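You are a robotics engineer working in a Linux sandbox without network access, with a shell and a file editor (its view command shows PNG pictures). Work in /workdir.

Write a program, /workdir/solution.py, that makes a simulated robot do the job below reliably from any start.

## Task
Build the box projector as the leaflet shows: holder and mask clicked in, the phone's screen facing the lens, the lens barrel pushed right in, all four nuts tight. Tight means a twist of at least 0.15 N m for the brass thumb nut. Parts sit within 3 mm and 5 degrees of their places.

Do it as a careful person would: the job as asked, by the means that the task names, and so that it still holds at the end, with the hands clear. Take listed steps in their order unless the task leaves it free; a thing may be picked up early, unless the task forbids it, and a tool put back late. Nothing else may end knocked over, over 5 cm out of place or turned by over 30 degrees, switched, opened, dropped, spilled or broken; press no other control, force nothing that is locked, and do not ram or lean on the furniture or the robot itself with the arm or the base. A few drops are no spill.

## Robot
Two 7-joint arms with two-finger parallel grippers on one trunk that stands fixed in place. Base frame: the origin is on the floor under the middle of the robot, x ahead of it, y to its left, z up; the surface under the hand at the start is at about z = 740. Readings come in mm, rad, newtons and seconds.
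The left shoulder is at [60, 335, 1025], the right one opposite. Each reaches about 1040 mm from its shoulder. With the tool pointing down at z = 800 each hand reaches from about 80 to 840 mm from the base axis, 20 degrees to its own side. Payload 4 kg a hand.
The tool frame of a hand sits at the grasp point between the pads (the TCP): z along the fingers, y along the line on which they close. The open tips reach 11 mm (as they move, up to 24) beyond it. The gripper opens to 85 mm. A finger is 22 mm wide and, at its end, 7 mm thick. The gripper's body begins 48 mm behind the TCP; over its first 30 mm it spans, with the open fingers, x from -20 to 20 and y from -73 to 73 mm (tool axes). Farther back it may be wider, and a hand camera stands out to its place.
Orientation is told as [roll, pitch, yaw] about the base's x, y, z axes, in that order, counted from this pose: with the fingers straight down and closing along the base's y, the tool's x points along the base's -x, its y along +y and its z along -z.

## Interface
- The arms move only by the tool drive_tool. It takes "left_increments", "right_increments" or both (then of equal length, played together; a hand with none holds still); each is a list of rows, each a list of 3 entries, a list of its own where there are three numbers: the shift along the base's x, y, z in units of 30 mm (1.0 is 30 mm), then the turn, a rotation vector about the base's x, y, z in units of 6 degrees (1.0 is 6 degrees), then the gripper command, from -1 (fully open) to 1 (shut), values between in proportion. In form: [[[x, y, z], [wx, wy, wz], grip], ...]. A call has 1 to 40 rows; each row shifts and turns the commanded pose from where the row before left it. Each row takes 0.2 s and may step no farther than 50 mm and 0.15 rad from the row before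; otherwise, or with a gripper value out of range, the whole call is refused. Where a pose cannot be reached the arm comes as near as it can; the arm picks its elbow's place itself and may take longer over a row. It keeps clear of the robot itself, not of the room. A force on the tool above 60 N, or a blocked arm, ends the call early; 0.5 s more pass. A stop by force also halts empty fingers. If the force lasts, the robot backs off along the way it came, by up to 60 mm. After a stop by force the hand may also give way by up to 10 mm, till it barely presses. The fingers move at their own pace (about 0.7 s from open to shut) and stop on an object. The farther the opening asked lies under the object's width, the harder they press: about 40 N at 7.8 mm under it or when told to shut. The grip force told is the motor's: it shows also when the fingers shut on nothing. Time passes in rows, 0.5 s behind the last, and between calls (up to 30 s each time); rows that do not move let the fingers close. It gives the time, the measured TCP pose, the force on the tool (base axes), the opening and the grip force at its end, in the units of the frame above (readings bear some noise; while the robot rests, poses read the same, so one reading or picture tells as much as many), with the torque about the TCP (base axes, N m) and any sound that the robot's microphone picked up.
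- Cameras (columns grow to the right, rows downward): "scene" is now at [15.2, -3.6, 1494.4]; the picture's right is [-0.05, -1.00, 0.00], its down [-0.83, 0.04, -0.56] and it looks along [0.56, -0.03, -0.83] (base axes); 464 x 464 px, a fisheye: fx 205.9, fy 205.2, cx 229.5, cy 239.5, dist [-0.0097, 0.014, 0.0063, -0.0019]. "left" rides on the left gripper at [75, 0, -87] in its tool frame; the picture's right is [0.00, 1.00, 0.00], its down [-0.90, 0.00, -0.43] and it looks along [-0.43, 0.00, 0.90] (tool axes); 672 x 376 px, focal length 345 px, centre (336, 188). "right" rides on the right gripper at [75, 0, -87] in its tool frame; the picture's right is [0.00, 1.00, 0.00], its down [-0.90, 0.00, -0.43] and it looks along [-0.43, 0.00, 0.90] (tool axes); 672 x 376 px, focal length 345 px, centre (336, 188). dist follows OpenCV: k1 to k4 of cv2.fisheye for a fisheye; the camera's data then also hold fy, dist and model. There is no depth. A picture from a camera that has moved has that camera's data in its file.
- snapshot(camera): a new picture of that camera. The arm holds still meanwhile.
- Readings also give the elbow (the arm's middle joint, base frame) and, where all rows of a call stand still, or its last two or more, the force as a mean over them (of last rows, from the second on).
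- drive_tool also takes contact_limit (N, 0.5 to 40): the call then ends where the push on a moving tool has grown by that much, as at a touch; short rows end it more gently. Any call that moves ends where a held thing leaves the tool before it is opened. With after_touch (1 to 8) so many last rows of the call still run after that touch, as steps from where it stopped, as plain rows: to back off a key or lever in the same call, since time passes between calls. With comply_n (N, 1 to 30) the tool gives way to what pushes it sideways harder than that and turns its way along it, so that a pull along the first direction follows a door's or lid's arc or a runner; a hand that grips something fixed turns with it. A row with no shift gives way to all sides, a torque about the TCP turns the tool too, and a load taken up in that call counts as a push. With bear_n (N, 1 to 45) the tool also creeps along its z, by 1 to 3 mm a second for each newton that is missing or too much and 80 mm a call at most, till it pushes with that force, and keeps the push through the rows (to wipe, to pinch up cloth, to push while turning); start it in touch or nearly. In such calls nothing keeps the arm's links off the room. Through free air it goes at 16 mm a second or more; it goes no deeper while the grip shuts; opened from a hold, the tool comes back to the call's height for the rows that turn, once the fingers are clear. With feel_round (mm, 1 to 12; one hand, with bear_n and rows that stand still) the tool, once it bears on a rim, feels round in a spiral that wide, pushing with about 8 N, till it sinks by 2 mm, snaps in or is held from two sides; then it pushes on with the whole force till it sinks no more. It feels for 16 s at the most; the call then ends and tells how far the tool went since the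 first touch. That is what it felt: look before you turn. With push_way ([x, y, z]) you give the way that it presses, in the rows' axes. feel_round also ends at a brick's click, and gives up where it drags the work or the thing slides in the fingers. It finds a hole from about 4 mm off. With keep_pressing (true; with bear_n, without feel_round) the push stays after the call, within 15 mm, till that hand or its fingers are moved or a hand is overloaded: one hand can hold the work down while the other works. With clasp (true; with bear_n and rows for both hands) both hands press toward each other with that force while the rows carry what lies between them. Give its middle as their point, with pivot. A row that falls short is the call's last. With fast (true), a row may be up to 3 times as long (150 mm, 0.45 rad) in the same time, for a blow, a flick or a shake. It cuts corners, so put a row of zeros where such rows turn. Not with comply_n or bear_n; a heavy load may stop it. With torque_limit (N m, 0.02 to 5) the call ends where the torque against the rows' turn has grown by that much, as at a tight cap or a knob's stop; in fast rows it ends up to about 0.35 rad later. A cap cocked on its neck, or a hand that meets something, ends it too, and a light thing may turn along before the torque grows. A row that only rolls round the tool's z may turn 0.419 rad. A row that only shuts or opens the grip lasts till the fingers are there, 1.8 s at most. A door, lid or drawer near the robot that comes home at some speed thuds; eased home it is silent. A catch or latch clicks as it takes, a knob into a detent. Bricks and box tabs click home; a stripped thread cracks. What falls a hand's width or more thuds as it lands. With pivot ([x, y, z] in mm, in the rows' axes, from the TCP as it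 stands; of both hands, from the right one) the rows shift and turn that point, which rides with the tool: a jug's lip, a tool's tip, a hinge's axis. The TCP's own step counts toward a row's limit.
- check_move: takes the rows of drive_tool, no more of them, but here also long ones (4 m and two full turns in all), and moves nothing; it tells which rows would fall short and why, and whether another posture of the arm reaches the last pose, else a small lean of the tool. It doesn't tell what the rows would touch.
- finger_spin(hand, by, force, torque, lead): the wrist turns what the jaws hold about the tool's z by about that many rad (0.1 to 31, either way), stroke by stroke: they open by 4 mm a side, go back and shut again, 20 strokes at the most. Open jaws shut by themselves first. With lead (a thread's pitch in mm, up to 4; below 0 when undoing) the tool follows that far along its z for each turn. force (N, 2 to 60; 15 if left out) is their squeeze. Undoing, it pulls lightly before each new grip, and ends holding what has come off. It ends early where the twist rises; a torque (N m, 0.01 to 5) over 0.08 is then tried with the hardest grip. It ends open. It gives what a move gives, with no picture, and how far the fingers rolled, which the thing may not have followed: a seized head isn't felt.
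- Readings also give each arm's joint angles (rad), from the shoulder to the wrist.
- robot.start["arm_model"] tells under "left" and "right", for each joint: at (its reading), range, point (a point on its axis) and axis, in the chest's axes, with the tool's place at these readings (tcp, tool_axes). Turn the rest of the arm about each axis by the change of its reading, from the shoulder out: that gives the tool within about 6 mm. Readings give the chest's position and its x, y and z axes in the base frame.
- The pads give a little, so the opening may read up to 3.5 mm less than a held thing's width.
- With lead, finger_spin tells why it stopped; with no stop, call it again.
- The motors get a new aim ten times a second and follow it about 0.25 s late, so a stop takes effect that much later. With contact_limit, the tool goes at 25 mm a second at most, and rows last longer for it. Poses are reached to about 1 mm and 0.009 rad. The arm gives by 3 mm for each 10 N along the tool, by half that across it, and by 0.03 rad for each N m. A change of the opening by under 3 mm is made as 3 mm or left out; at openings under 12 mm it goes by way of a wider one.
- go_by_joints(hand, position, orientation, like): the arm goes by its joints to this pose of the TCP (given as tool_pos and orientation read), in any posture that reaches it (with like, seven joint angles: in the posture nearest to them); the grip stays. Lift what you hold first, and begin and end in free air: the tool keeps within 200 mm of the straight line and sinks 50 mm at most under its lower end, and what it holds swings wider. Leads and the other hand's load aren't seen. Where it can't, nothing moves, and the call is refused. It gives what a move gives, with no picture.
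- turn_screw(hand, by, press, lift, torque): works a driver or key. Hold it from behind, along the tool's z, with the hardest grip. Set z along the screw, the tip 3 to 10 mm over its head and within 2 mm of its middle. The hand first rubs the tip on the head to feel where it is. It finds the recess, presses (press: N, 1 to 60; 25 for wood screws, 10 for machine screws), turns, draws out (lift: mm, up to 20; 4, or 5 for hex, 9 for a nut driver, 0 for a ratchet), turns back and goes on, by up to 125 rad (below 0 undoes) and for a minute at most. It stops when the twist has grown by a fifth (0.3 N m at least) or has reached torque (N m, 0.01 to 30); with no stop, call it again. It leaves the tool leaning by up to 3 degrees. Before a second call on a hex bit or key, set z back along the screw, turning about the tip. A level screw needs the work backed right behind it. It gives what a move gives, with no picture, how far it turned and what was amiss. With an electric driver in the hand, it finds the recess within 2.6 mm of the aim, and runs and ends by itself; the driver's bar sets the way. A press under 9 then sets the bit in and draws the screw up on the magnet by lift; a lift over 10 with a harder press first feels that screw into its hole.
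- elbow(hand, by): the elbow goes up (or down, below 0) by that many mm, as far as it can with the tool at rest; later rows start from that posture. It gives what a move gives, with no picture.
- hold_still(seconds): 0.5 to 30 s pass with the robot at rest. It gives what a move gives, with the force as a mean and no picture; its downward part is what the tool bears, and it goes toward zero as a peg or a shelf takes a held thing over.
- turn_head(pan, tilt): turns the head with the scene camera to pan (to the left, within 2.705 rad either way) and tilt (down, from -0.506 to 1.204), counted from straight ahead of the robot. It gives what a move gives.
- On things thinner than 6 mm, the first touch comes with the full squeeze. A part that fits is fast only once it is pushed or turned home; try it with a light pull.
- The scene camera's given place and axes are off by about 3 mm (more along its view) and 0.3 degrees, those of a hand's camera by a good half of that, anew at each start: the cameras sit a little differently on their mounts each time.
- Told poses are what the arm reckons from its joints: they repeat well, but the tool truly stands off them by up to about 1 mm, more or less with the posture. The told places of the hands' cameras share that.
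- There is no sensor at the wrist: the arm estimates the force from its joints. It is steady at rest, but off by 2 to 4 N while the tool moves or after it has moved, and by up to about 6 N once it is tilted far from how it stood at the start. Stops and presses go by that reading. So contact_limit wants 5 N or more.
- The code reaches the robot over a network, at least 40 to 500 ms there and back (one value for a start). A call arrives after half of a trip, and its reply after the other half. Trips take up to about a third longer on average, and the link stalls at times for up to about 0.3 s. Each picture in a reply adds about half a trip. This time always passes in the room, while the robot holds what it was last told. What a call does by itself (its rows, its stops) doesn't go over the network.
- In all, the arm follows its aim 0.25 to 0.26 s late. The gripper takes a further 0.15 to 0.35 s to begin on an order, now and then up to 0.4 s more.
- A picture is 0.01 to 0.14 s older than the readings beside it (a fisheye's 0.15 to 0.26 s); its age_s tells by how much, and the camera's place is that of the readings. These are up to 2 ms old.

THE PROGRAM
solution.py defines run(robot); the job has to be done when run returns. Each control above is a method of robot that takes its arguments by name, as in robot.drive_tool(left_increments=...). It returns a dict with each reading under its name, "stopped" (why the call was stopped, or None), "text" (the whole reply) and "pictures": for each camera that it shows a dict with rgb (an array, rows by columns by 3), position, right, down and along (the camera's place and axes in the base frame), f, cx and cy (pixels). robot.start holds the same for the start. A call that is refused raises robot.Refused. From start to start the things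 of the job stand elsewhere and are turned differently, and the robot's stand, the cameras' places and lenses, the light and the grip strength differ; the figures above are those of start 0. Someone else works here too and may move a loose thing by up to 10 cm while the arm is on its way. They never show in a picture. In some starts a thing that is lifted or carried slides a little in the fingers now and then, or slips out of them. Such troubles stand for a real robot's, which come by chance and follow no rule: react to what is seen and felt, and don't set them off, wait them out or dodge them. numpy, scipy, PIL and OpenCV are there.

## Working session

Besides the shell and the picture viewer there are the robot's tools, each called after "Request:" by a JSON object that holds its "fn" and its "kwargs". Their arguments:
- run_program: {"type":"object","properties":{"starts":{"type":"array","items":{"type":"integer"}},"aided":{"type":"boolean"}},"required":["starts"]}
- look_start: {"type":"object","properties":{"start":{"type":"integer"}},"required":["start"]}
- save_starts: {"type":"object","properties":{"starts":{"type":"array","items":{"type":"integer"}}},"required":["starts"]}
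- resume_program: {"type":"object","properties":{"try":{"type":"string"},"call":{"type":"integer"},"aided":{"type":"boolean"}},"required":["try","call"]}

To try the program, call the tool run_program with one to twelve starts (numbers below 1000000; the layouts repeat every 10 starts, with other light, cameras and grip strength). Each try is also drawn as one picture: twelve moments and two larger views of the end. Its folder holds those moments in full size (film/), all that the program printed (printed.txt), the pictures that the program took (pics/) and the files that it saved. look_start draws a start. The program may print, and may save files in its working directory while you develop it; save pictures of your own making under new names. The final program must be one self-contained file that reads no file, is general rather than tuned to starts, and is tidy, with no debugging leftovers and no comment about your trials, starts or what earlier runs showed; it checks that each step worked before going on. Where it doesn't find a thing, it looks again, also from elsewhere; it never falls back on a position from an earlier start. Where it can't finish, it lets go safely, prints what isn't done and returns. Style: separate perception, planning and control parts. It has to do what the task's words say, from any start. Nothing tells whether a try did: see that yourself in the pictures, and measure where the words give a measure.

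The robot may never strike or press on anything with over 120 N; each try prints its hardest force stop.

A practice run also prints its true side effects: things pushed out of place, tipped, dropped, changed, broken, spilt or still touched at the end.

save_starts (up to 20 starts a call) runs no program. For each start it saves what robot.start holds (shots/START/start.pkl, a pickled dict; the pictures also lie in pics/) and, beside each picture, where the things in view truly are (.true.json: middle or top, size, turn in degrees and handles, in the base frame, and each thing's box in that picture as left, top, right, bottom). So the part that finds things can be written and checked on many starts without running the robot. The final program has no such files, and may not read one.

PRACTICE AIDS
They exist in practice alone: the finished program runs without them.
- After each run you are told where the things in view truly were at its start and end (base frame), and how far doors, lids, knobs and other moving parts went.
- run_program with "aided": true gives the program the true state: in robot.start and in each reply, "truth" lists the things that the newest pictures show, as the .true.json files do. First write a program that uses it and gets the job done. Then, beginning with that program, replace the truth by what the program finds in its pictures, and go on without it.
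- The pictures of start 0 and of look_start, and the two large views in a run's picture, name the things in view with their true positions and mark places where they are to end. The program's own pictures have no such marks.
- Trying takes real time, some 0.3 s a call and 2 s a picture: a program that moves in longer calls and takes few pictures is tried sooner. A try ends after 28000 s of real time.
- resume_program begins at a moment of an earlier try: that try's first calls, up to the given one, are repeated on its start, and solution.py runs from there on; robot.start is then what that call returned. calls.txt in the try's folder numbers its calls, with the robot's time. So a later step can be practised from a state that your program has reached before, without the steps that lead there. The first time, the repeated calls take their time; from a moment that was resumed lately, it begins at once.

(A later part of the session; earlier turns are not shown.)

```bash
cd /workdir/dev; ./lg 019 136 | grep -v '] \. ' | grep -n -i 'mask' | cut -c1-260 | head -40; ./lg 019 135 | grep -v '] \. ' | grep -n -i 'nut\|trouble' | cut -c1-220 | tail -50
```

```text
7:[60 120 107 6] rack mask [np.float64(0.69), np.float64(0.69)] 729 [0.09 0.11 -0.02 0.26 -0. 0.02]
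65:[125 282 356 58] CARRY mask right [365.09 -67.89 28.98] -> [12. 0. 32.] cost 0.6 5 
66:[133 308 372 58] approach mask [0.02 -1.2 -0.02 -0.3 -0.01 -0.2] q 0.73 260 TRUE-fit [0.2 -0.4 0.1] yaw 0.0 tilt 0
67:[136 312 375 58] approach mask [0.03 -1.33 -0.03 -0.26 -0.02 -0.1] q 0.64 518 TRUE-fit [0.2 -0.3 0.1] yaw 0.0 tilt 0
68:[141 325 385 58] DROP mask hover [12.09 0.18 154.67]
69:[143 328 388 58] TROUBLE the mask is not in the fingers
70:[161 358 414 60] rack mask [np.float64(0.26), np.float64(0.26)] 341 [0.01 -1.43 0.11 -0.88 0. -0.86]
73:[161 358 453 68] detected mask [11.75 0.15 39.98] [0. -0. -1.] q 0.63 1657
74:[161 358 459 70] CARRY mask left [11.75 0.15 39.98] -> [3.75 -150. 186.15] cost 0.7 5 onward
75:[167 383 471 70] approach mask [0.22 -0.41 0.06 -0.09 0.03 -0.01] q 0.92 247 TRUE-fit [-0.1 0.2 -6.6] yaw -90.0 tilt 0
76:[170 387 474 70] approach mask [0.17 -0.56 0.18 -0.17 -0.01 0.01] q 0.88 472 TRUE-fit [-0. 0.3 -6.7] yaw -90.0 tilt 0
79:[182 414 502 73] sight mask slid [2.04 -2.08 -0.06 -0.41 -0.28 -1.17] off [0.48 -2.65 -0.69 -0.32 -0.13 -1.37] q 0.53 411 TRUE-fit [4.8 2.7 0.5] yaw 179.0 tilt 90
83:[196 453 533 74] sight mask slid [-0.09 -3.69 -3.62 1.27 -0.1 0.07] off [-0.19 -3.47 120.66 1.3 -0.17 0.02] q 0.67 488 TRUE-fit [0.2 0.5 8.3] yaw 90.0 tilt 179
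86:[200 460 540 74] sight mask slid [-0.11 0.07 -0.4 -0. -0.08 0.05] off [0.29 -0.3 12.75 -0.17 0.27 0.02] q 0.70 420 TRUE-fit [-0.3 0.3 8.2] yaw 90.0 tilt 180
91:[206 468 552 75] sight mask slid [0.12 0.04 0.05 -0.4 -0.39 0.05] off [-0.37 0.44 -0.23 0.05 -0.2 0.01] q 0.74 324 TRUE-fit [-0.6 0.6 8.2] yaw 90.0 tilt 180
94:[211 474 558 76] HOME mask [-0.48 0.23 -1.65 0.11 -0.29 -0.09] q 0.60 551 TRUE-fit [-3. 0. 8.] yaw 90.0 tilt 177
383:[747 1588 2488 142] sight nut slid [0.12 0.08 0.83 -0.28 0.97 0.] off [-0.93 0.13 33.28 -0.14 0.83 0.26] q 0.68 99 TRUE-fit [1.9 139.9 -33.3] yaw -14.0 tilt 0
386:[751 1592 2491 142] sight nut slid [0.08 0.09 0.08 0.04 0.05 0.] off [-0.02 0.3 11.28 0.26 0.03 -0.21] q 0.59 96 TRUE-fit [1. 139.7 -11.3] yaw -14.0 tilt 0
390:[756 1597 2500 143] sight nut slid [-0.22 0.01 -0.17 -0.08 0.77 -0.] off [-0.27 0.06 5.11 -0.35 0.6 -0.17] q 0.62 97 TRUE-fit [1.3 139.9 -5.1] yaw -14.0 tilt 0
393:[760 1601 2507 144] HOME nut [0.59 0.74 0.27 0.21 -0.05 -0.] q 0.22 164 TRUE-fit [-2. 140. 6.] yaw -14.0 tilt 2
394:[760 1601 2510 146] CARRY nut left [-218.76 -108.71 -10.15] -> [0. -157.3 -14.] cost 11.4 24.5 
395:[767 1622 2524 147] approach nut [0.18 0.97 0.11 -0.4 0.02 2.77] q 0.85 84 TRUE-fit [0.6 -1.3 0.] yaw 160.0 tilt 39
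396:[770 1626 2526 147] approach nut [0.35 0.91 0.08 -0.85 0.03 1.95] q 0.87 171 TRUE-fit [0.4 -1.2 0.1] yaw 160.0 tilt 39
397:[775 1636 2535 147] DROP nut lift [-218.16 -104.55 94.]
398:[777 1638 2536 147] TROUBLE the nut is not in the fingers
401:[796 1675 2558 149] detected nut [-217.83 -138.38 -14.32] [-0. -0. -1.] q 0.81 430
402:[796 1675 2565 156] CARRY nut right [-217.83 -138.38 -14.32] -> [146.73 -150. 128.15] cost 15.8 24.5 onward
403:[803 1705 2578 157] approach nut [-3.41 4.66 0.04 -0.06 -0.03 -0.02] q 0.82 86 TRUE-fit [4.2 -6.3 0.3] yaw -4.0 tilt 180
404:[806 1709 2581 157] approach nut [-3.52 4.65 -0.39 -0.19 -0.05 -0.07] q 0.86 172 TRUE-fit [4.3 -6.3 0.7] yaw -4.0 tilt 180
405:[810 1717 2585 157] TROUBLE no free way for the arm
406:[818 1736 2604 164] TROUBLE no way to bring a nut to its place
409:[850 1795 2642 170] detected nut [-215.53 -142.36 -14.17] [0. -0. -1.] q 0.80 269
410:[850 1795 2652 180] CARRY nut right [-215.53 -142.36 -14.17] -> [146.73 -150. 128.15] cost 14.4 24.5 onward
411:[857 1827 2666 180] approach nut [-3.56 4.24 0.02 0.14 0.04 0.09] q 0.78 86 TRUE-fit [4.1 -4.9 0.1] yaw -4.0 tilt 180
412:[860 1831 2668 180] approach nut [-3.56 4.27 -0.13 0.17 0.12 0.12] q 0.85 172 TRUE-fit [4.1 -4.9 0.3] yaw -4.0 tilt 180
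413:[864 1840 2674 181] TROUBLE no free way for the arm
414:[872 1858 2696 190] CARRY nut right [-215.8 -142.52 -14.4] -> [146.73 -150. 128.15] cost 14.8 24.5 onward
415:[877 1874 2703 190] approach nut [-0.17 0.24 0.17 0.06 -0.08 0.01] q 0.86 86 TRUE-fit [4. -5.7 0.2] yaw -4.0 tilt 180
416:[880 1878 2706 190] approach nut [-0.21 0.34 -0.16 -0.01 -0.14 -0.09] q 0.85 172 TRUE-fit [4. -5.8 0.6] yaw -4.0 tilt 180
417:[884 1885 2712 191] TROUBLE no free way for the arm
418:[892 1903 2733 198] CARRY nut right [-216.76 -141.67 -14.78] -> [146.73 -150. 128.15] cost 16.0 24.5 onward
419:[897 1918 2741 198] approach nut [1.13 -0.78 0.13 0.01 -0. 0.01] q 0.83 86 TRUE-fit [3.6 -4.5 0.6] yaw -5.0 tilt 180
420:[900 1922 2744 198] approach nut [0.85 -0.84 -0.27 -0.03 -0.02 -0.09] q 0.78 172 TRUE-fit [3.9 -4.5 1.] yaw -5.0 tilt 180
421:[904 1929 2748 199] TROUBLE no free way for the arm
422:[912 1946 2767 205] TROUBLE no way to bring a nut to its place
425:[944 2006 2816 212] detected nut [-214.15 -145.61 -15.59] [0. 0. 1.] q 0.82 266
426:[944 2006 2818 214] CARRY nut left [-214.15 -145.61 -15.59] -> [-98. -70. 88.] cost 3.5 24.5 
427:[949 2023 2827 214] approach nut [0.14 0.52 -0.83 -0.52 0.26 -0.04] q 0.75 81 TRUE-fit [0. -1.9 2.4] yaw -5.0 tilt 180
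428:[952 2027 2831 214] approach nut [0.27 0.49 -1.31 -0.6 0.28 0.02] q 0.63 124 TRUE-fit [-0.1 -1.9 2.9] yaw -5.0 tilt 180
432:[963 2046 2849 215] sight nut slid [-0.49 -1.41 -3.8 -21.91 5.79 0.11] off [-0.69 -1.59 29.85 -21.83 5.92 -0.14] q 0.61 160 TRUE-fit [0.7 -0.4 6.1] yaw 7.0 tilt 179
435:[967 2050 2855 216] sight nut slid [-0.12 -0.49 -0.73 -3.66 0.86 -0.01] off [0.27 -0.02 9.94 -3.68 0.72 0.15] q 0.57 141 TRUE-fit [-0.3 -2. 7.1] yaw 9.0 tilt 157
438:[971 2054 2860 217] sight nut slid [-0.01 0.06 -0.69 -0.18 -0.04 0.] off [0.01 -0.04 10.36 -0.13 0.02 0.13] q 0.51 139 TRUE-fit [-0. -3. 7.6] yaw 9.0 tilt 153
439:[971 2054 2860 217] TROUBLE the nut sits askew in the fingers
440:[982 2082 2884 218] CARRY nut left [-214.27 -146.44 -16.84] -> [-98. -70. 88.] cost 4.5 24.5 
441:[987 2091 2890 218] approach nut [0.48 0.88 0.06 -0.2 0.16 0.03] q 0.76 62 TRUE-fit [-0.2 -2.4 2.8] yaw -8.0 tilt 180
442:[990 2095 2894 218] approach nut [0.39 0.79 -0.16 -0.31 0.25 0.05] q 0.65 124 TRUE-fit [-0.1 -2.3 3.] yaw -8.0 tilt 180
446:[1001 2114 2919 219] sight nut slid [-0.28 -1.2 -1.4 9.79 -2.64 0.02] off [-0.28 -1.19 31.94 9.42 -2.72 0.2] q 0.58 135 TRUE-fit [0.3 -0.8 4.1] yaw 4.0 tilt 180
449:[1005 2118 2927 219] sight nut slid [0.02 0.31 0.4 -0.26 0.19 -0.] off [0.07 0.13 11.63 -0.26 0.15 -0.04] q 0.54 137 TRUE-fit [0.9 -0.1 3.4] yaw 4.0 tilt 170
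450:[1005 2118 2927 219] TROUBLE the nut sits askew in the fingers
451:[1016 2145 2968 221] CARRY nut left [-214.38 -145.51 -15.66] -> [-98. -70. 88.] cost 3.6 24.5 
452:[1021 2153 2974 221] approach nut [0.37 1.61 -0.74 -0.55 0.28 0.23] q 0.72 81 TRUE-fit [1. -2.1 2.4] yaw -10.0 tilt 180
453:[1024 2157 2979 221] approach nut [0.58 1.4 -1.6 -0.68 0.46 0.06] q 0.60 120 TRUE-fit [0.8 -1.9 3.3] yaw -10.0 tilt 180
457:[1035 2177 3008 223] sight nut slid [-0.05 -0.17 -0.12 0.83 -0.5 -0.] off [0. 0.32 32.48 1. -0.46 -0.33] q 0.54 130 TRUE-fit [-0. -1.3 3.5] yaw 2.0 tilt 179
460:[1039 2182 3016 223] sight nut slid [-0.37 -1.09 -1.7 0.35 0.06 0.] off [-0.15 -1.06 9.27 0.77 0.09 0.19] q 0.62 133 TRUE-fit [0.2 -0.9 4.7] yaw 2.0 tilt 180
464:[1044 2187 3029 224] sight nut slid [-0.19 -0.18 -0.16 -2.42 0.48 0.] off [-0.29 0.24 1.13 -2.56 0.48 0.19] q 0.61 129 TRUE-fit [0.3 -0.2 4.9] yaw 2.0 tilt 179
467:[1048 2192 3038 225] HOME nut [-0.51 -0.86 0.28 -0.28 0.08 -0.] q 0.23 163 TRUE-fit [-0. -1. 76.] yaw 2.0 tilt 179
```

```bash
cd /workdir/dev; ./lg 019 137 130 230 | grep -v 'look' | cut -c1-250 | sed 's/ T \[[^]]*\]//; s/ q \[[^]]*\]//' | head -90
```

```text
[130 316 602 102] . go_by l dq 0.02 [380.1, 560.0, 1060.0] F [-0.9, -1.0, -0.9] o 85.2 
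[131 318 603 102] . drive r [654.8, -79.9, 951.4] F [-0.1, -1.9, -1.8] o 29.1 
[132 326 607 102] . go_by r dq 0.00 [542.4, -319.1, 908.5] F [-0.1, -0.1, -3.2] o 29.1 
[133 327 607 102] . drive r {'contact_limit': 10} [542.4, -319.1, 908.5] F [0.0, -0.2, -3.2] o 29.1 
[135 328 609 102] approach mask [0.02 0.27 0.02 0.65 0. -0.15] q 0.79 276 TRUE-fit [2.1 -0.8 0.2] yaw 0.0 tilt 0
[136 331 610 102] . drive r {'contact_limit': 10} [541.9, -313.4, 866.6] F [2.8, -1.4, -1.2] o 29.1 
[138 332 611 103] approach mask [0.03 0.32 0.05 0.52 -0. -0.16] q 0.65 516 TRUE-fit [2.1 -0.9 0.2] yaw 0.0 tilt 0
[139 335 612 103] . drive r {'contact_limit': 8.0} [542.3, -310.1, 838.6] F [1.1, 0.2, -1.1] o 29.1 
[140 336 614 103] . drive r [542.4, -310.2, 838.7] F [0.9, 0.1, -1.0] o 4.7 
[141 338 615 103] . drive r {'contact_limit': 20} [542.7, -310.3, 862.7] F [1.1, -1.5, -2.4] o 4.7 
[142 339 617 103] . drive r [541.2, -310.8, 964.2] F [0.5, 0.4, -3.4] o 4.7 
[143 342 618 103] . drive r [575.1, -128.6, 973.5] F [0.4, -1.1, -0.5] o 4.7 
[143 342 618 103] DROP mask mid [183.57 -33.97 163.86]
[144 343 619 103] . drive r [574.8, -128.4, 973.8] F [0.3, -0.9, -0.1] o 18.9 
[145 344 620 103] . drive r [574.8, -128.4, 973.8] F [0.2, -1.0, -0.1] o 0.0 
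[145 344 620 103] TROUBLE the mask is not in the fingers
[147 347 621 103] . drive r [574.8, -128.4, 973.8] F [0.2, -1.0, -0.2] o 28.8 
[148 348 622 103] . drive r [574.8, -128.4, 973.8] F [0.3, -1.1, 0.0] o 85.2 
[149 356 625 103] . go_by r dq 0.07 [476.8, -35.8, 1000.0] F [3.0, 1.2, -0.2] o 85.2 
[152 360 628 103] . go_by r dq 0.02 [477.8, -216.8, 1000.4] F [2.9, 0.1, -1.8] o 85.2 
[155 364 631 103] . go_by r dq 0.02 [577.6, -215.9, 1000.0] F [1.3, 0.9, -3.2] o 85.2 
[158 367 633 103] . go_by r dq 0.07 [577.3, -36.3, 1000.0] F [1.3, 0.3, -2.5] o 85.2 
[161 379 639 103] . go_by r dq 0.02 [513.3, -125.9, 962.9] F [1.2, 2.0, -1.6] o 85.2 
[163 380 645 105] rack mask [np.float64(0.12), np.float64(0.12)] 1316 [0.02 -1.7 0.01 -0.66 -0. 0.29]
[163 380 650 109] climbed [([152.0, -34.0, 50.0], np.float64(4.5)), ([148.0, -34.0, 58.0], np.float64(4.18)), ([149.0, -30.0, 43.0], np.float64(2.74)), ([112.0, 130.0, 40.0], np.float64(1.19)), ([162.0, -29.0, 57.0], np.float64(0.97))]
[163 380 651 110] fits [([152.0, -34.0, 51.0], np.float64(0.64)), ([152.0, -34.0, 51.0], np.float64(0.64)), ([149.0, -34.0, 58.0], np.float64(0.47)), ([151.0, -34.0, 52.0], np.float64(0.29)), ([151.0, -29.0, 42.0], np.float64(0.21)), ([365.0, -70.0, 
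[163 380 656 114] detected mask [151.8 -33.8 50.99] [0. -0.37 0.93] q 0.64 1811
[163 380 656 115] CARRY mask right [151.8 -33.8 50.99] -> [12. 0. 32.] cost 1.3 5 
[164 394 661 115] . drive r [513.3, -125.9, 962.9] F [1.1, 2.0, -1.6] o 28.8 
[165 399 664 115] . go_by r dq 0.06 [575.7, -72.0, 928.5] F [2.1, -0.9, -1.7] o 28.8 
[166 400 665 115] . drive r {'contact_limit': 10} [575.7, -72.0, 928.6] F [2.1, -1.0, -1.7] o 28.8 
[168 401 666 115] approach mask [0.94 0.04 -0.12 0.57 -0.03 0.14] q 0.91 314 TRUE-fit [0.4 -0.2 1.3] yaw 1.0 tilt 22
[169 404 668 115] . drive r {'contact_limit': 10} [575.3, -78.5, 886.2] F [1.2, 0.8, 0.8] o 28.8 
[171 405 669 115] approach mask [0.88 0.08 -0.17 0.5 0.11 0.08] q 0.86 553 TRUE-fit [0.4 -0.2 1.4] yaw 1.0 tilt 22
[172 408 670 115] . drive r {'contact_limit': 8.0} [576.2, -81.2, 858.0] F [-0.5, 0.6, -2.5] o 28.8 
[173 409 672 115] . drive r [576.1, -81.4, 859.1] F [0.9, 0.7, -1.9] o 4.7 
[174 410 674 115] . drive r {'contact_limit': 20} [576.3, -80.9, 883.1] F [4.4, 0.1, -3.2] o 4.7 
[175 412 676 115] . drive r [575.5, -80.3, 974.8] F [1.0, -0.1, -3.1] o 4.7 
[176 418 680 115] . go_by r dq 0.03 [606.0, 45.1, 963.5] F [3.5, -0.9, -1.0] o 4.7 
[176 418 681 115] watch [-167.67 0. 190.61] 180.0
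[177 424 685 115] . go_by l dq 0.01 [610.7, 222.8, 950.3] F [-0.4, 0.3, -0.8] o 85.2 
[181 427 689 115] anchor right [0.78 0.12 -1.01 -0. -0.02 0.12] q 0.98 281
[181 427 689 115] anchor left [-0.14 0.17 0.84 0.02 -0.04 0.02] q 0.93 322
[181 427 689 116] sight mask slid [0.62 0.01 -0.41 -0.17 -0.9 -0.01] off [-0.18 0.52 122.01 0.06 -0.8 0.2] q 0.79 501 TRUE-fit [0.5 0.3 2.2] yaw -90.0 tilt 0
[182 433 693 116] . drive r {'contact_limit': 10} [606.2, 44.7, 853.7] F [1.0, 0.9, 0.3] o 4.7 
[185 435 696 116] anchor right [0.25 -0.29 -0.43 -0.01 0. -0.06] q 0.99 243
[185 435 696 116] anchor left [0.03 -0. -0.03 0.01 -0.02 -0.01] q 0.92 250
[185 435 697 117] sight mask slid [-0.32 0.44 1.06 0.94 0.56 0.07] off [-1.69 1.42 13.3 0.89 1.44 -0.09] q 0.58 364 TRUE-fit [-0.3 -0.4 -0.3] yaw -90.0 tilt 1
[186 437 699 117] . drive r {'contact_limit': 10} [604.7, 44.6, 853.1] F [2.7, -0.5, -1.4] o 4.7 
[189 439 702 117] anchor right [0.03 0.18 0. 0.02 -0.01 -0.] q 0.99 243
[189 439 702 117] anchor left [-0.02 0.09 0. 0.01 -0. 0.01] q 0.90 249
[189 439 704 119] sight mask slid [0.42 0.13 -0.1 0.21 -0.6 -0.] off [0.32 -0.55 13.31 0.22 -1.09 -0.18] q 0.61 369 TRUE-fit [-0.3 -0.5 -0.3] yaw -90.0 tilt 1
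[190 442 706 119] . drive r {'contact_limit': 10} [605.7, 44.5, 852.8] F [1.1, -0.5, -1.4] o 4.7 
[193 443 709 119] anchor right [-0.12 0.01 0.08 -0.01 -0.01 -0.1] q 0.99 242
[193 443 709 119] anchor left [-0.07 -0.06 0.04 0. -0.02 0.] q 0.92 251
[193 443 711 121] sight mask slid [-0.05 -0.02 0.06 -0.01 0.04 -0.02] off [-0.27 0.14 12.78 0.1 0.55 -0.2] q 0.63 363 TRUE-fit [0.3 -0.1 -0.8] yaw -90.0 tilt 1
[194 446 714 121] . drive r [605.7, 43.9, 850.6] F [1.8, -0.6, -0.5] o 4.7 
[195 448 716 121] . drive r {'contact_limit': 10} [606.4, 43.9, 843.6] F [1.4, 0.4, 0.6] o 4.7 
[195 448 716 121] slide to 3 at [0.22 0.74 3.28 0.22 0.05 0.26] F [1.4, 0.4, 0.6]
[196 452 723 121] . drive r {'contact_limit': 24} [605.5, 44.3, 840.9] F [-0.8, -0.9, -0.5] o 4.7 ['heard: snap', 'stopped in row 14 (right hand): the force on the tool change']
[196 452 723 121] slide to -17.4 at [-0.28 0.43 0.64 0.91 0.16 0.29] F [-0.8, -0.9, -0.5]
[197 453 724 121] . drive r [605.8, 44.3, 841.0] F [1.4, 1.2, -2.1] o 20.8 
[198 455 725 121] . drive r [588.0, 44.0, 908.7] F [1.3, -0.3, -1.3] o 20.8 
[201 456 727 121] anchor right [-0.05 0. 0.23 -0. 0.01 0.05] q 0.99 271
[201 456 727 121] anchor left [-0.08 0.03 -0.07 0.01 0.03 -0.07] q 0.94 264
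[201 456 728 121] HOME mask [0.39 -0.24 0.99 0.5 -0.43 0.25] q 0.77 546 TRUE-fit [0. 0. 0.] yaw -90.0 tilt 0
[201 456 729 122] CARRY post left [-179.94 -32.97 27.6] -> [98. 70. 37.] cost 1.6 20 
[202 460 731 122] . drive r [588.1, 43.9, 908.2] F [0.4, 0.9, -0.8] o 84.9 
[203 465 734 122] . go_by r dq 0.08 [379.6, -560.1, 1059.9] F [2.5, 1.0, -1.5] o 84.9 
[204 467 734 122] . drive l [610.7, 223.0, 950.7] F [0.1, -0.1, -0.5] o 44.0 
[205 472 737 122] . go_by l dq 0.02 [557.3, 243.8, 899.0] F [-0.9, -2.2, 0.9] o 44.0 
[206 472 737 122] . drive l {'contact_limit': 10} [557.4, 243.1, 896.9] F [0.6, -1.0, -0.1] o 44.0 
[208 474 739 123] approach post [0.36 -0.69 0.1 0.07 0.19 0.55] q 0.67 160 TRUE-fit [-0.4 0.7 0.3] yaw -111.0 tilt 0
[209 477 741 123] . drive l {'contact_limit': 10} [566.5, 238.5, 856.3] F [-0.4, -1.0, 0.9] o 44.0 
[211 478 743 123] approach post [0.3 -0.67 -0.24 0.06 0.17 0.33] q 0.75 318 TRUE-fit [-0.4 0.6 0.6] yaw -111.0 tilt 0
[212 480 746 123] . drive l {'contact_limit': 8.0} [573.4, 236.1, 828.7] F [1.4, -2.1, -1.2] o 44.0 
[213 482 748 123] . drive l [573.4, 236.5, 828.7] F [1.0, -1.7, -0.1] o 20.1 
[214 484 749 123] . drive l {'contact_limit': 20} [573.0, 236.3, 852.3] F [-1.2, -2.2, 0.6] o 20.1 
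[215 485 751 123] . drive l [573.3, 236.3, 955.4] F [-0.7, -1.7, -0.4] o 20.1 
[216 488 754 123] . go_by l dq 0.02 [676.2, -43.2, 956.3] F [-0.4, -0.2, 0.5] o 20.1 
[216 488 755 123] watch [93.95 -132.75 190.61] -75.00000000000004
[217 494 759 123] . go_by r dq 0.06 [477.8, -37.8, 950.0] F [3.9, -3.2, -0.1] o 84.9 
[221 497 763 123] anchor left [0.19 0.12 -0.37 -0.02 -0.02 -0.02] q 0.95 182
[221 497 763 123] anchor right [-0.56 0.59 0.75 0.01 0.02 0.04] q 0.97 280
[221 497 764 123] sight post slid [0.28 -0.39 -0.03 -0.45 -0.42 0.28] off [0.45 -0. 117.86 -0.27 -0.33 0.05] q 0.83 274 TRUE-fit [-0.4 0. 1.1] yaw -90.0 tilt 0
[222 499 765 123] . drive l {'contact_limit': 10} [675.8, -42.4, 933.1] F [-1.0, 0.1, 1.4] o 20.1 
[225 501 768 124] anchor left [0.04 -0.11 -0.06 -0.02 -0.02 0.07] q 0.96 173
[225 501 768 124] anchor right [-0.04 -0.01 0.02 0.01 0.01 0.01] q 0.97 280
[225 501 768 124] sight post slid [0.23 0.01 0.59 -0.25 -0.31 0.44] off [0.16 -0.68 95.49 -0.5 -0.2 0.14] q 0.77 272 TRUE-fit [-0.2 0.7 0.5] yaw -90.0 tilt 0
[226 502 769 124] . drive l [676.3, -43.2, 930.0] F [-0.2, -1.5, -1.7] o 20.1 
```

```bash
cd /workdir/dev; ./lg 019 137 | grep -n -B12 -A8 'heard: pop' | grep -v 'look\|anchor' | cut -c1-250 | sed 's/ T \[[^]]*\]//; s/ q \[[^]]*\]//'; ./lg 019 137 | grep -n -A6 'heard: snap' | grep -v 'look\|anchor' | cut -c1-220 | sed 's/ T \[[^]]*\]//; s/ q \[[^]]*\]//'
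```

```text
642-[502 1043 1596 163] sight blue panel slid [0.42 -0.15 0.2 -0.07 0.2 0.01] off [0.41 -0.49 82.44 -0.27 0.16 0.48] q 0.92 258 TRUE-fit [-0.4 -0.5 0.6] yaw -90.0 tilt 180
643-[503 1044 1597 163] . drive l [540.4, 62.5, 902.9] F [-0.3, -2.0, -2.3] o 4.0 
644-[504 1046 1600 163] . drive l {'contact_limit': 10} [540.6, 61.8, 896.0] F [-0.9, -0.3, -0.1] o 4.0 
645-[504 1046 1600 163] slide to 72 at [-0.26 0.42 71.83 -0.32 0.27 -0.06] F [-0.9, -0.3, -0.1]
650-[507 1048 1607 164] sight blue panel slid [-0.08 0.09 0.03 0.25 -0.04 -0.01] off [-0.09 0.77 72.17 0.05 0.12 -0.17] q 0.86 251 TRUE-fit [0.1 0.2 -0.2] yaw -90.0 tilt 180
651-[508 1052 1619 164] . drive l {'contact_limit': 10} [540.4, 62.2, 831.2] F [-0.7, -1.1, -1.1] o 4.0 
652-[508 1052 1619 164] slide to 7 at [-0.88 0.39 7.06 -0. 0.23 -0.08] F [-0.7, -1.1, -1.1]
653:[509 1054 1623 164] . drive l {'contact_limit': 10} [540.5, 61.5, 826.5] F [-0.8, -2.1, 0.1] o 4.0 ['heard: pop', 'stopped in row 8 (left hand): the force on the tool changed ']
654-[509 1054 1623 164] slide to -9.0 at [-0.07 0.65 2.39 0.35 -0.05 0.01] F [-0.8, -2.1, 0.1]
659-[512 1056 1630 164] sight blue panel slid [2.43 0.15 -0.22 0.26 -0.2 -0.05] off [3.09 0.77 2.52 -0.14 -0.25 -0.17] q 0.89 186 TRUE-fit [-3.1 0.2 0.5] yaw -90.0 tilt 180
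660-[513 1059 1639 164] . drive l {'contact_limit': 13.0} [540.6, 62.6, 826.2] F [-1.0, 1.6, 1.5] o 4.0 ['heard: snap', 'stopped in row 9 (left hand): the force on the tool changed ']
661-[513 1059 1639 164] slide to -10.8 at [2.04 0.87 2.14 0.05 -0.37 -0.11] F [-1.0, 1.6, 1.5]
111:[86 222 519 96] . drive l {'contact_limit': 24} [606.6, 117.0, 792.2] F [-1.7, 1.3, 0.2] o 26.0 ['heard: snap', 'stopped in row 18 (left hand): the force o
112-[86 222 519 96] slide to -17.4 at [0.11 0.18 0.04 0.5 -0.14 0.1] F [-1.7, 1.3, 0.2]
113-[87 224 520 96] . drive l [606.7, 117.0, 792.2] F [-1.6, 0.0, 1.2] o 41.9 
114-[88 225 521 96] . drive l [587.9, 116.9, 859.8] F [-0.1, -0.4, 0.8] o 41.9 
--
246:[196 452 723 121] . drive r {'contact_limit': 24} [605.5, 44.3, 840.9] F [-0.8, -0.9, -0.5] o 4.7 ['heard: snap', 'stopped in row 14 (right hand): the f
247-[196 452 723 121] slide to -17.4 at [-0.28 0.43 0.64 0.91 0.16 0.29] F [-0.8, -0.9, -0.5]
248-[197 453 724 121] . drive r [605.8, 44.3, 841.0] F [1.4, 1.2, -2.1] o 20.8 
249-[198 455 725 121] . drive r [588.0, 44.0, 908.7] F [1.3, -0.3, -1.3] o 20.8 
--
660:[513 1059 1639 164] . drive l {'contact_limit': 13.0} [540.6, 62.6, 826.2] F [-1.0, 1.6, 1.5] o 4.0 ['heard: snap', 'stopped in row 9 (left hand): the forc
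661-[513 1059 1639 164] slide to -10.8 at [2.04 0.87 2.14 0.05 -0.37 -0.11] F [-1.0, 1.6, 1.5]
662-[514 1060 1643 164] . drive l [540.4, 61.4, 826.4] F [-0.2, -2.3, 0.8] o 19.5 
663-[515 1062 1645 164] . drive l [540.0, 60.6, 895.7] F [0.2, -0.8, -0.8] o 20.1 
```

```bash
cd /workdir/dev; ./lg 019 137 470 520 | grep  'look\|CARRY\|sight\|HOME' | cut -c1-200 ; cat t_v.py
```

```text
[480 997 1545 158] . look r v130
[482 998 1547 158] . look l v131
[482 998 1550 160] sight blue panel slid [20.84 -8.29 -2.22 -0.71 2.17 -30.06] off [22.8 -8.34 -3.02 -0.83 2.11 -30.02] q 0.65 239 TRUE-fit [-22.2 9.3 1.6] yaw 4.0 tilt 89
[496 1034 1584 161] . look l v132
[498 1036 1586 161] . look r v133
[498 1036 1588 163] sight blue panel slid [-1.04 0.23 22.39 0.31 -30.08 -0.03] off [-2.65 0.45 137.09 0.4 -29.84 -0.14] q 0.85 200 TRUE-fit [-0.4 -0.5 0.9] yaw -90.0 tilt 150
[501 1043 1595 163] . look l v134
[502 1043 1596 163] . look r v135
[502 1043 1596 163] sight blue panel slid [0.42 -0.15 0.2 -0.07 0.2 0.01] off [0.41 -0.49 82.44 -0.27 0.16 0.48] q 0.92 258 TRUE-fit [-0.4 -0.5 0.6] yaw -90.0 tilt 180
[506 1048 1605 163] . look l v136
[507 1048 1606 163] . look r v137
[507 1048 1607 164] sight blue panel slid [-0.08 0.09 0.03 0.25 -0.04 -0.01] off [-0.09 0.77 72.17 0.05 0.12 -0.17] q 0.86 251 TRUE-fit [0.1 0.2 -0.2] yaw -90.0 tilt 180
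[511 1056 1629 164] . look l v138
[512 1056 1630 164] . look r v139
[512 1056 1630 164] sight blue panel slid [2.43 0.15 -0.22 0.26 -0.2 -0.05] off [3.09 0.77 2.52 -0.14 -0.25 -0.17] q 0.89 186 TRUE-fit [-3.1 0.2 0.5] yaw -90.0 tilt 180
[517 1063 1647 164] . look l v140
[518 1063 1648 164] . look r v141
[518 1063 1649 165] HOME blue panel [0. 0.25 -0.11 0.23 0.01 -0.14] q 0.88 208 TRUE-fit [-1. 0. 0.] yaw -90.0 tilt 180
[518 1063 1652 166] CARRY lens panel right [365.03 15.57 25.94] -> [98. 0. 38.] cost 0.9 14 
import sys; from common import *
run=sys.argv[1]; ns=[int(a) for a in sys.argv[2:]]
sheet([bgr(load(run,'v%03d'%n)) for n in ns],'v.png',2)
for n in ns[:1]:
    for t in load(run,'v%03d'%n)['truth'] or []: print(t['name'],t['centre'],t['yaw'],t['tilt'])
```

```bash
cd /workdir/dev; python t_v.py 019_start137 136 137 138 139 140 141 | head -30; ls pics/v.png
```

```text
white phone [611.0, 118.0, 797.0] -92.0 90
grooved corner post [680.0, 153.0, 798.0] -90.0 0
grooved corner post [540.0, -43.0, 798.0] 91.0 0
grooved corner post [540.0, 153.0, 798.0] -90.0 180
grooved corner post [680.0, -43.0, 798.0] -90.0 0
long blue panel [541.0, 55.0, 871.0] -90.0 180
long blue panel [679.0, 55.0, 799.0] -90.0 0
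plain red panel [694.0, -310.0, 787.0] -90.0 4
red lens panel [625.0, -310.0, 787.0] -90.0 0
lens barrel [561.0, -170.0, 782.0] -90.0 90
projector lid [712.0, 377.0, 761.0] -90.0 0
teal phone holder [610.0, 117.0, 768.0] 90.0 0
black light mask [610.0, 43.0, 793.0] -90.0 0
brass thumb nut [450.0, 265.0, 747.0] -102.0 0
brass thumb nut [591.0, 305.0, 756.0] 147.0 0
brass thumb nut [633.0, 201.0, 756.0] 140.0 0ls: cannot access 'pics/v.png': No such file or directory
```

View /workdir/dev/pics/v.png

```text
The path /workdir/dev/pics/v.png does not exist. Please provide a valid path.
```

```bash
cd /workdir/dev; cat v.py | head -30; ls -t /workdir/pics | head -3
```

```text
import pickle,cv2,numpy as np,glob
def load(run,name): return pickle.load(open(glob.glob(f'/workdir/runs/{run}*/**/{name}.pkl',recursive=True)[0],'rb'))
def bgr(p): return np.ascontiguousarray(p['rgb'][...,::-1])
def sheet(ims,out,cols=2):
    h=max(i.shape[0] for i in ims); w=max(i.shape[1] for i in ims)
    ims=[cv2.copyMakeBorder(i,0,h-i.shape[0],0,w-i.shape[1],0) for i in ims]
    while len(ims)%cols: ims.append(ims[0]*0)
    cv2.imwrite('/workdir/pics/'+out,np.vstack([np.hstack(ims[i:i+cols]) for i in range(0,len(ims),cols)]))
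def proj(p,P):
    d=np.asarray(P,float)-np.array(p['position']); z=d@np.array(p['along'])
    return np.stack([p['cx']+p['f']*(d@np.array(p['right']))/z,p['cy']+p['f']*(d@np.array(p['down']))/z],-1)
def rect(p,o,u,v,w,h,s=5,grid=10):
    """plane view centred on o, u right, v up; w,h mm"""
    a=(np.arange(int(w*s))+.5)/s-w/2; b=h/2-(np.arange(int(h*s))+.5)/s
    P=np.array(o,float)+a[None,:,None]*np.array(u,float)+b[:,None,None]*np.array(v,float)
    uv=proj(p,P).astype(np.float32)-0.5
    im=cv2.remap(bgr(p),uv[...,0],uv[...,1],cv2.INTER_CUBIC)
    if grid:
        for k in range(-int(w/2/grid),int(w/2/grid)+1):
            for l in range(-int(h/2/grid),int(h/2/grid)+1):
                cv2.circle(im,(int((k*grid+w/2)*s),int((h/2-l*grid)*s)),2 if (k==0 and l==0) else 1,(0,255,0) if k*l else (0,0,255),-1)
    return im
v.png
v2.png
v1.png
```

View /workdir/pics/v.png

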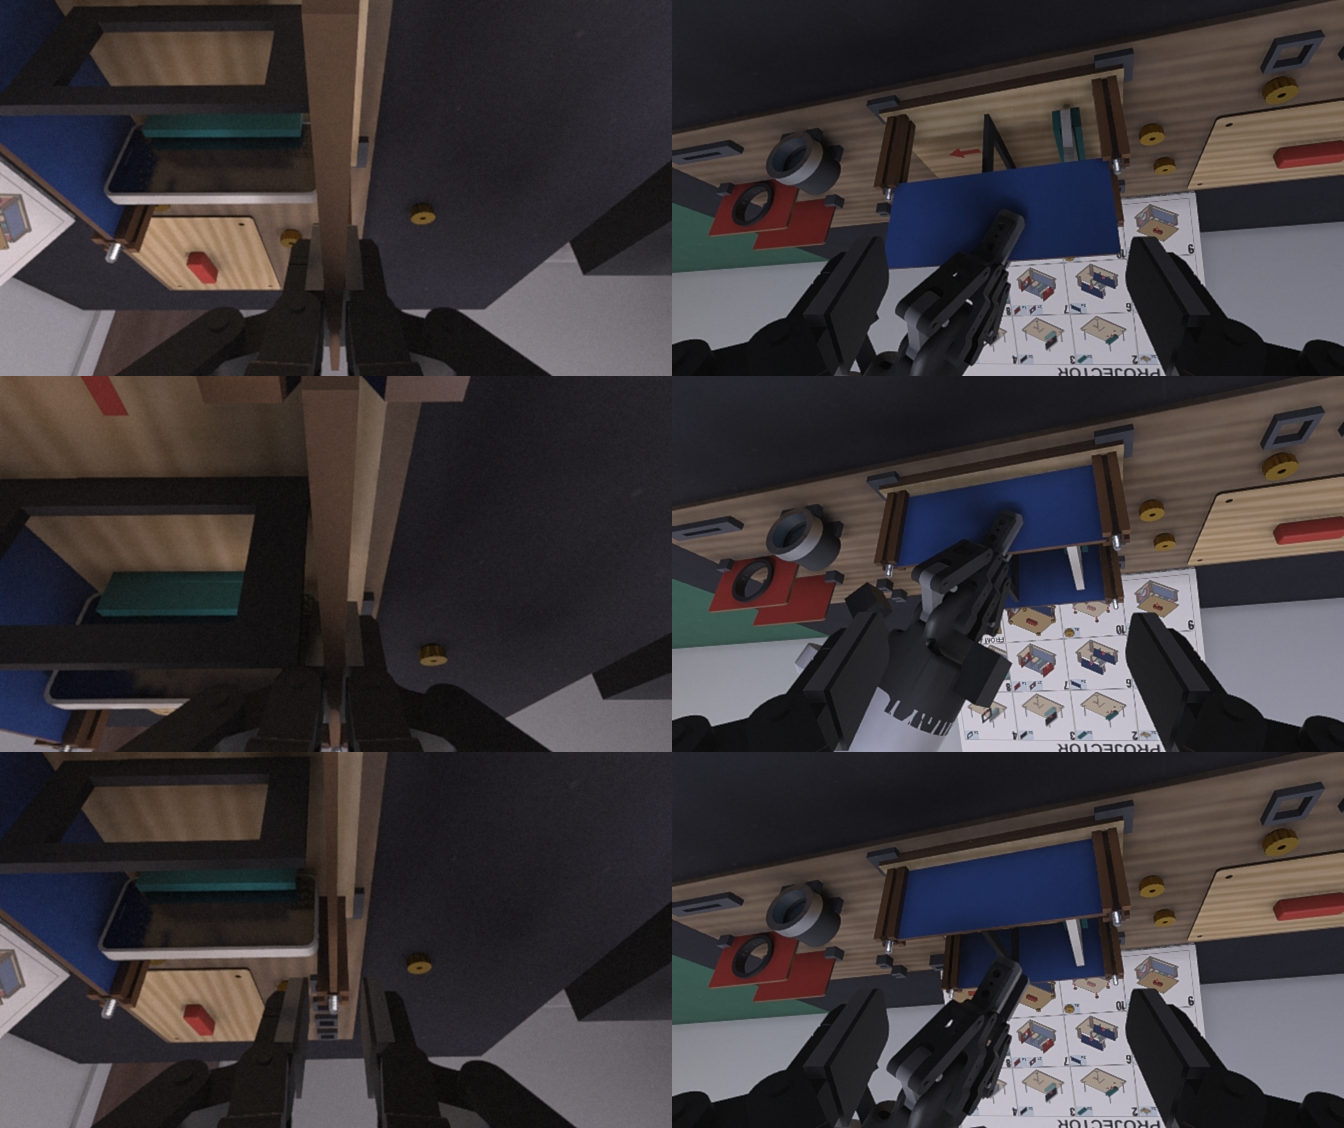

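```bash
cd /workdir/dev; ./lg 019 137 440 500 | grep -v '] \. ' | cut -c1-220; python t_v.py 019_start137 130 131 132 133 >/dev/null
```

```text
[440 902 1455 144] DROP blue panel lift [339.48 121.56 108.88]
[442 904 1459 144] TROUBLE the blue panel is not in the fingers
[460 942 1487 145] rack blue panel [np.float64(0.0), np.float64(0.0)] 917 [0.27 0.66 0.11 1.07 0.01 0.05]
[460 942 1487 145] rack blue panel [np.float64(0.0), np.float64(0.0)] 526 [0.15 -0.06 -0.01 1.13 -0. 0.03]
[460 942 1492 150] climbed [([339.0, 97.0, 31.0], np.float64(3.08)), ([318.0, 98.0, 32.0], np.float64(2.13)), ([363.0, 96.0, 31.0], np.float64(1.87)), ([297.0, 98.0, 29.0], np.float64(1.8)), ([323.0, 87.0, 28.0], np.floa
[460 942 1495 153] fits [([339.0, 96.0, 29.0], np.float64(0.52)), ([320.0, 98.0, 27.0], np.float64(0.42)), ([315.0, 98.0, 26.0], np.float64(0.4)), ([362.0, 96.0, 29.0], np.float64(0.36)), ([364.0, 98.0, 27.0], np.float64
[460 942 1495 153] detected blue panel [339.18 98.47 24.54] [-0.33 0. -0.95] q 0.72 664
[460 942 1499 157] CARRY blue panel right [339.18 98.47 24.54] -> [56.41 -150. 212.45] cost 13.1 4 onward
[465 965 1512 158] approach blue panel [-0.03 0.34 0.17 0.21 0.37 0.49] q 0.54 129 TRUE-fit [-1.2 -0.8 0.3] yaw -90.0 tilt 19
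[468 970 1517 158] approach blue panel [-0.13 0.17 0.44 0.14 0.42 0.4] q 0.57 228 TRUE-fit [-1.1 -0.6 0.] yaw -90.0 tilt 19
[482 998 1547 158] anchor right [-2.21 0.17 0.79 0. -0.01 0.23] q 0.95 42
[482 998 1547 158] anchor left [0. 0. 0. 0. 0. 0.] q 0.00 5
[482 998 1550 160] sight blue panel slid [20.84 -8.29 -2.22 -0.71 2.17 -30.06] off [22.8 -8.34 -3.02 -0.83 2.11 -30.02] q 0.65 239 TRUE-fit [-22.2 9.3 1.6] yaw 4.0 tilt 89
[491 1025 1575 161] watch [-44.95 -202.75 190.61] -105.0
[498 1036 1586 161] anchor left [0.11 -0.16 -0.97 -0.01 -0.03 0.01] q 0.88 103
[498 1036 1586 161] anchor right [2.9 -0.18 0.32 0.04 0.02 -0.08] q 0.98 150
[498 1036 1588 163] sight blue panel slid [-1.04 0.23 22.39 0.31 -30.08 -0.03] off [-2.65 0.45 137.09 0.4 -29.84 -0.14] q 0.85 200 TRUE-fit [-0.4 -0.5 0.9] yaw -90.0 tilt 150
```

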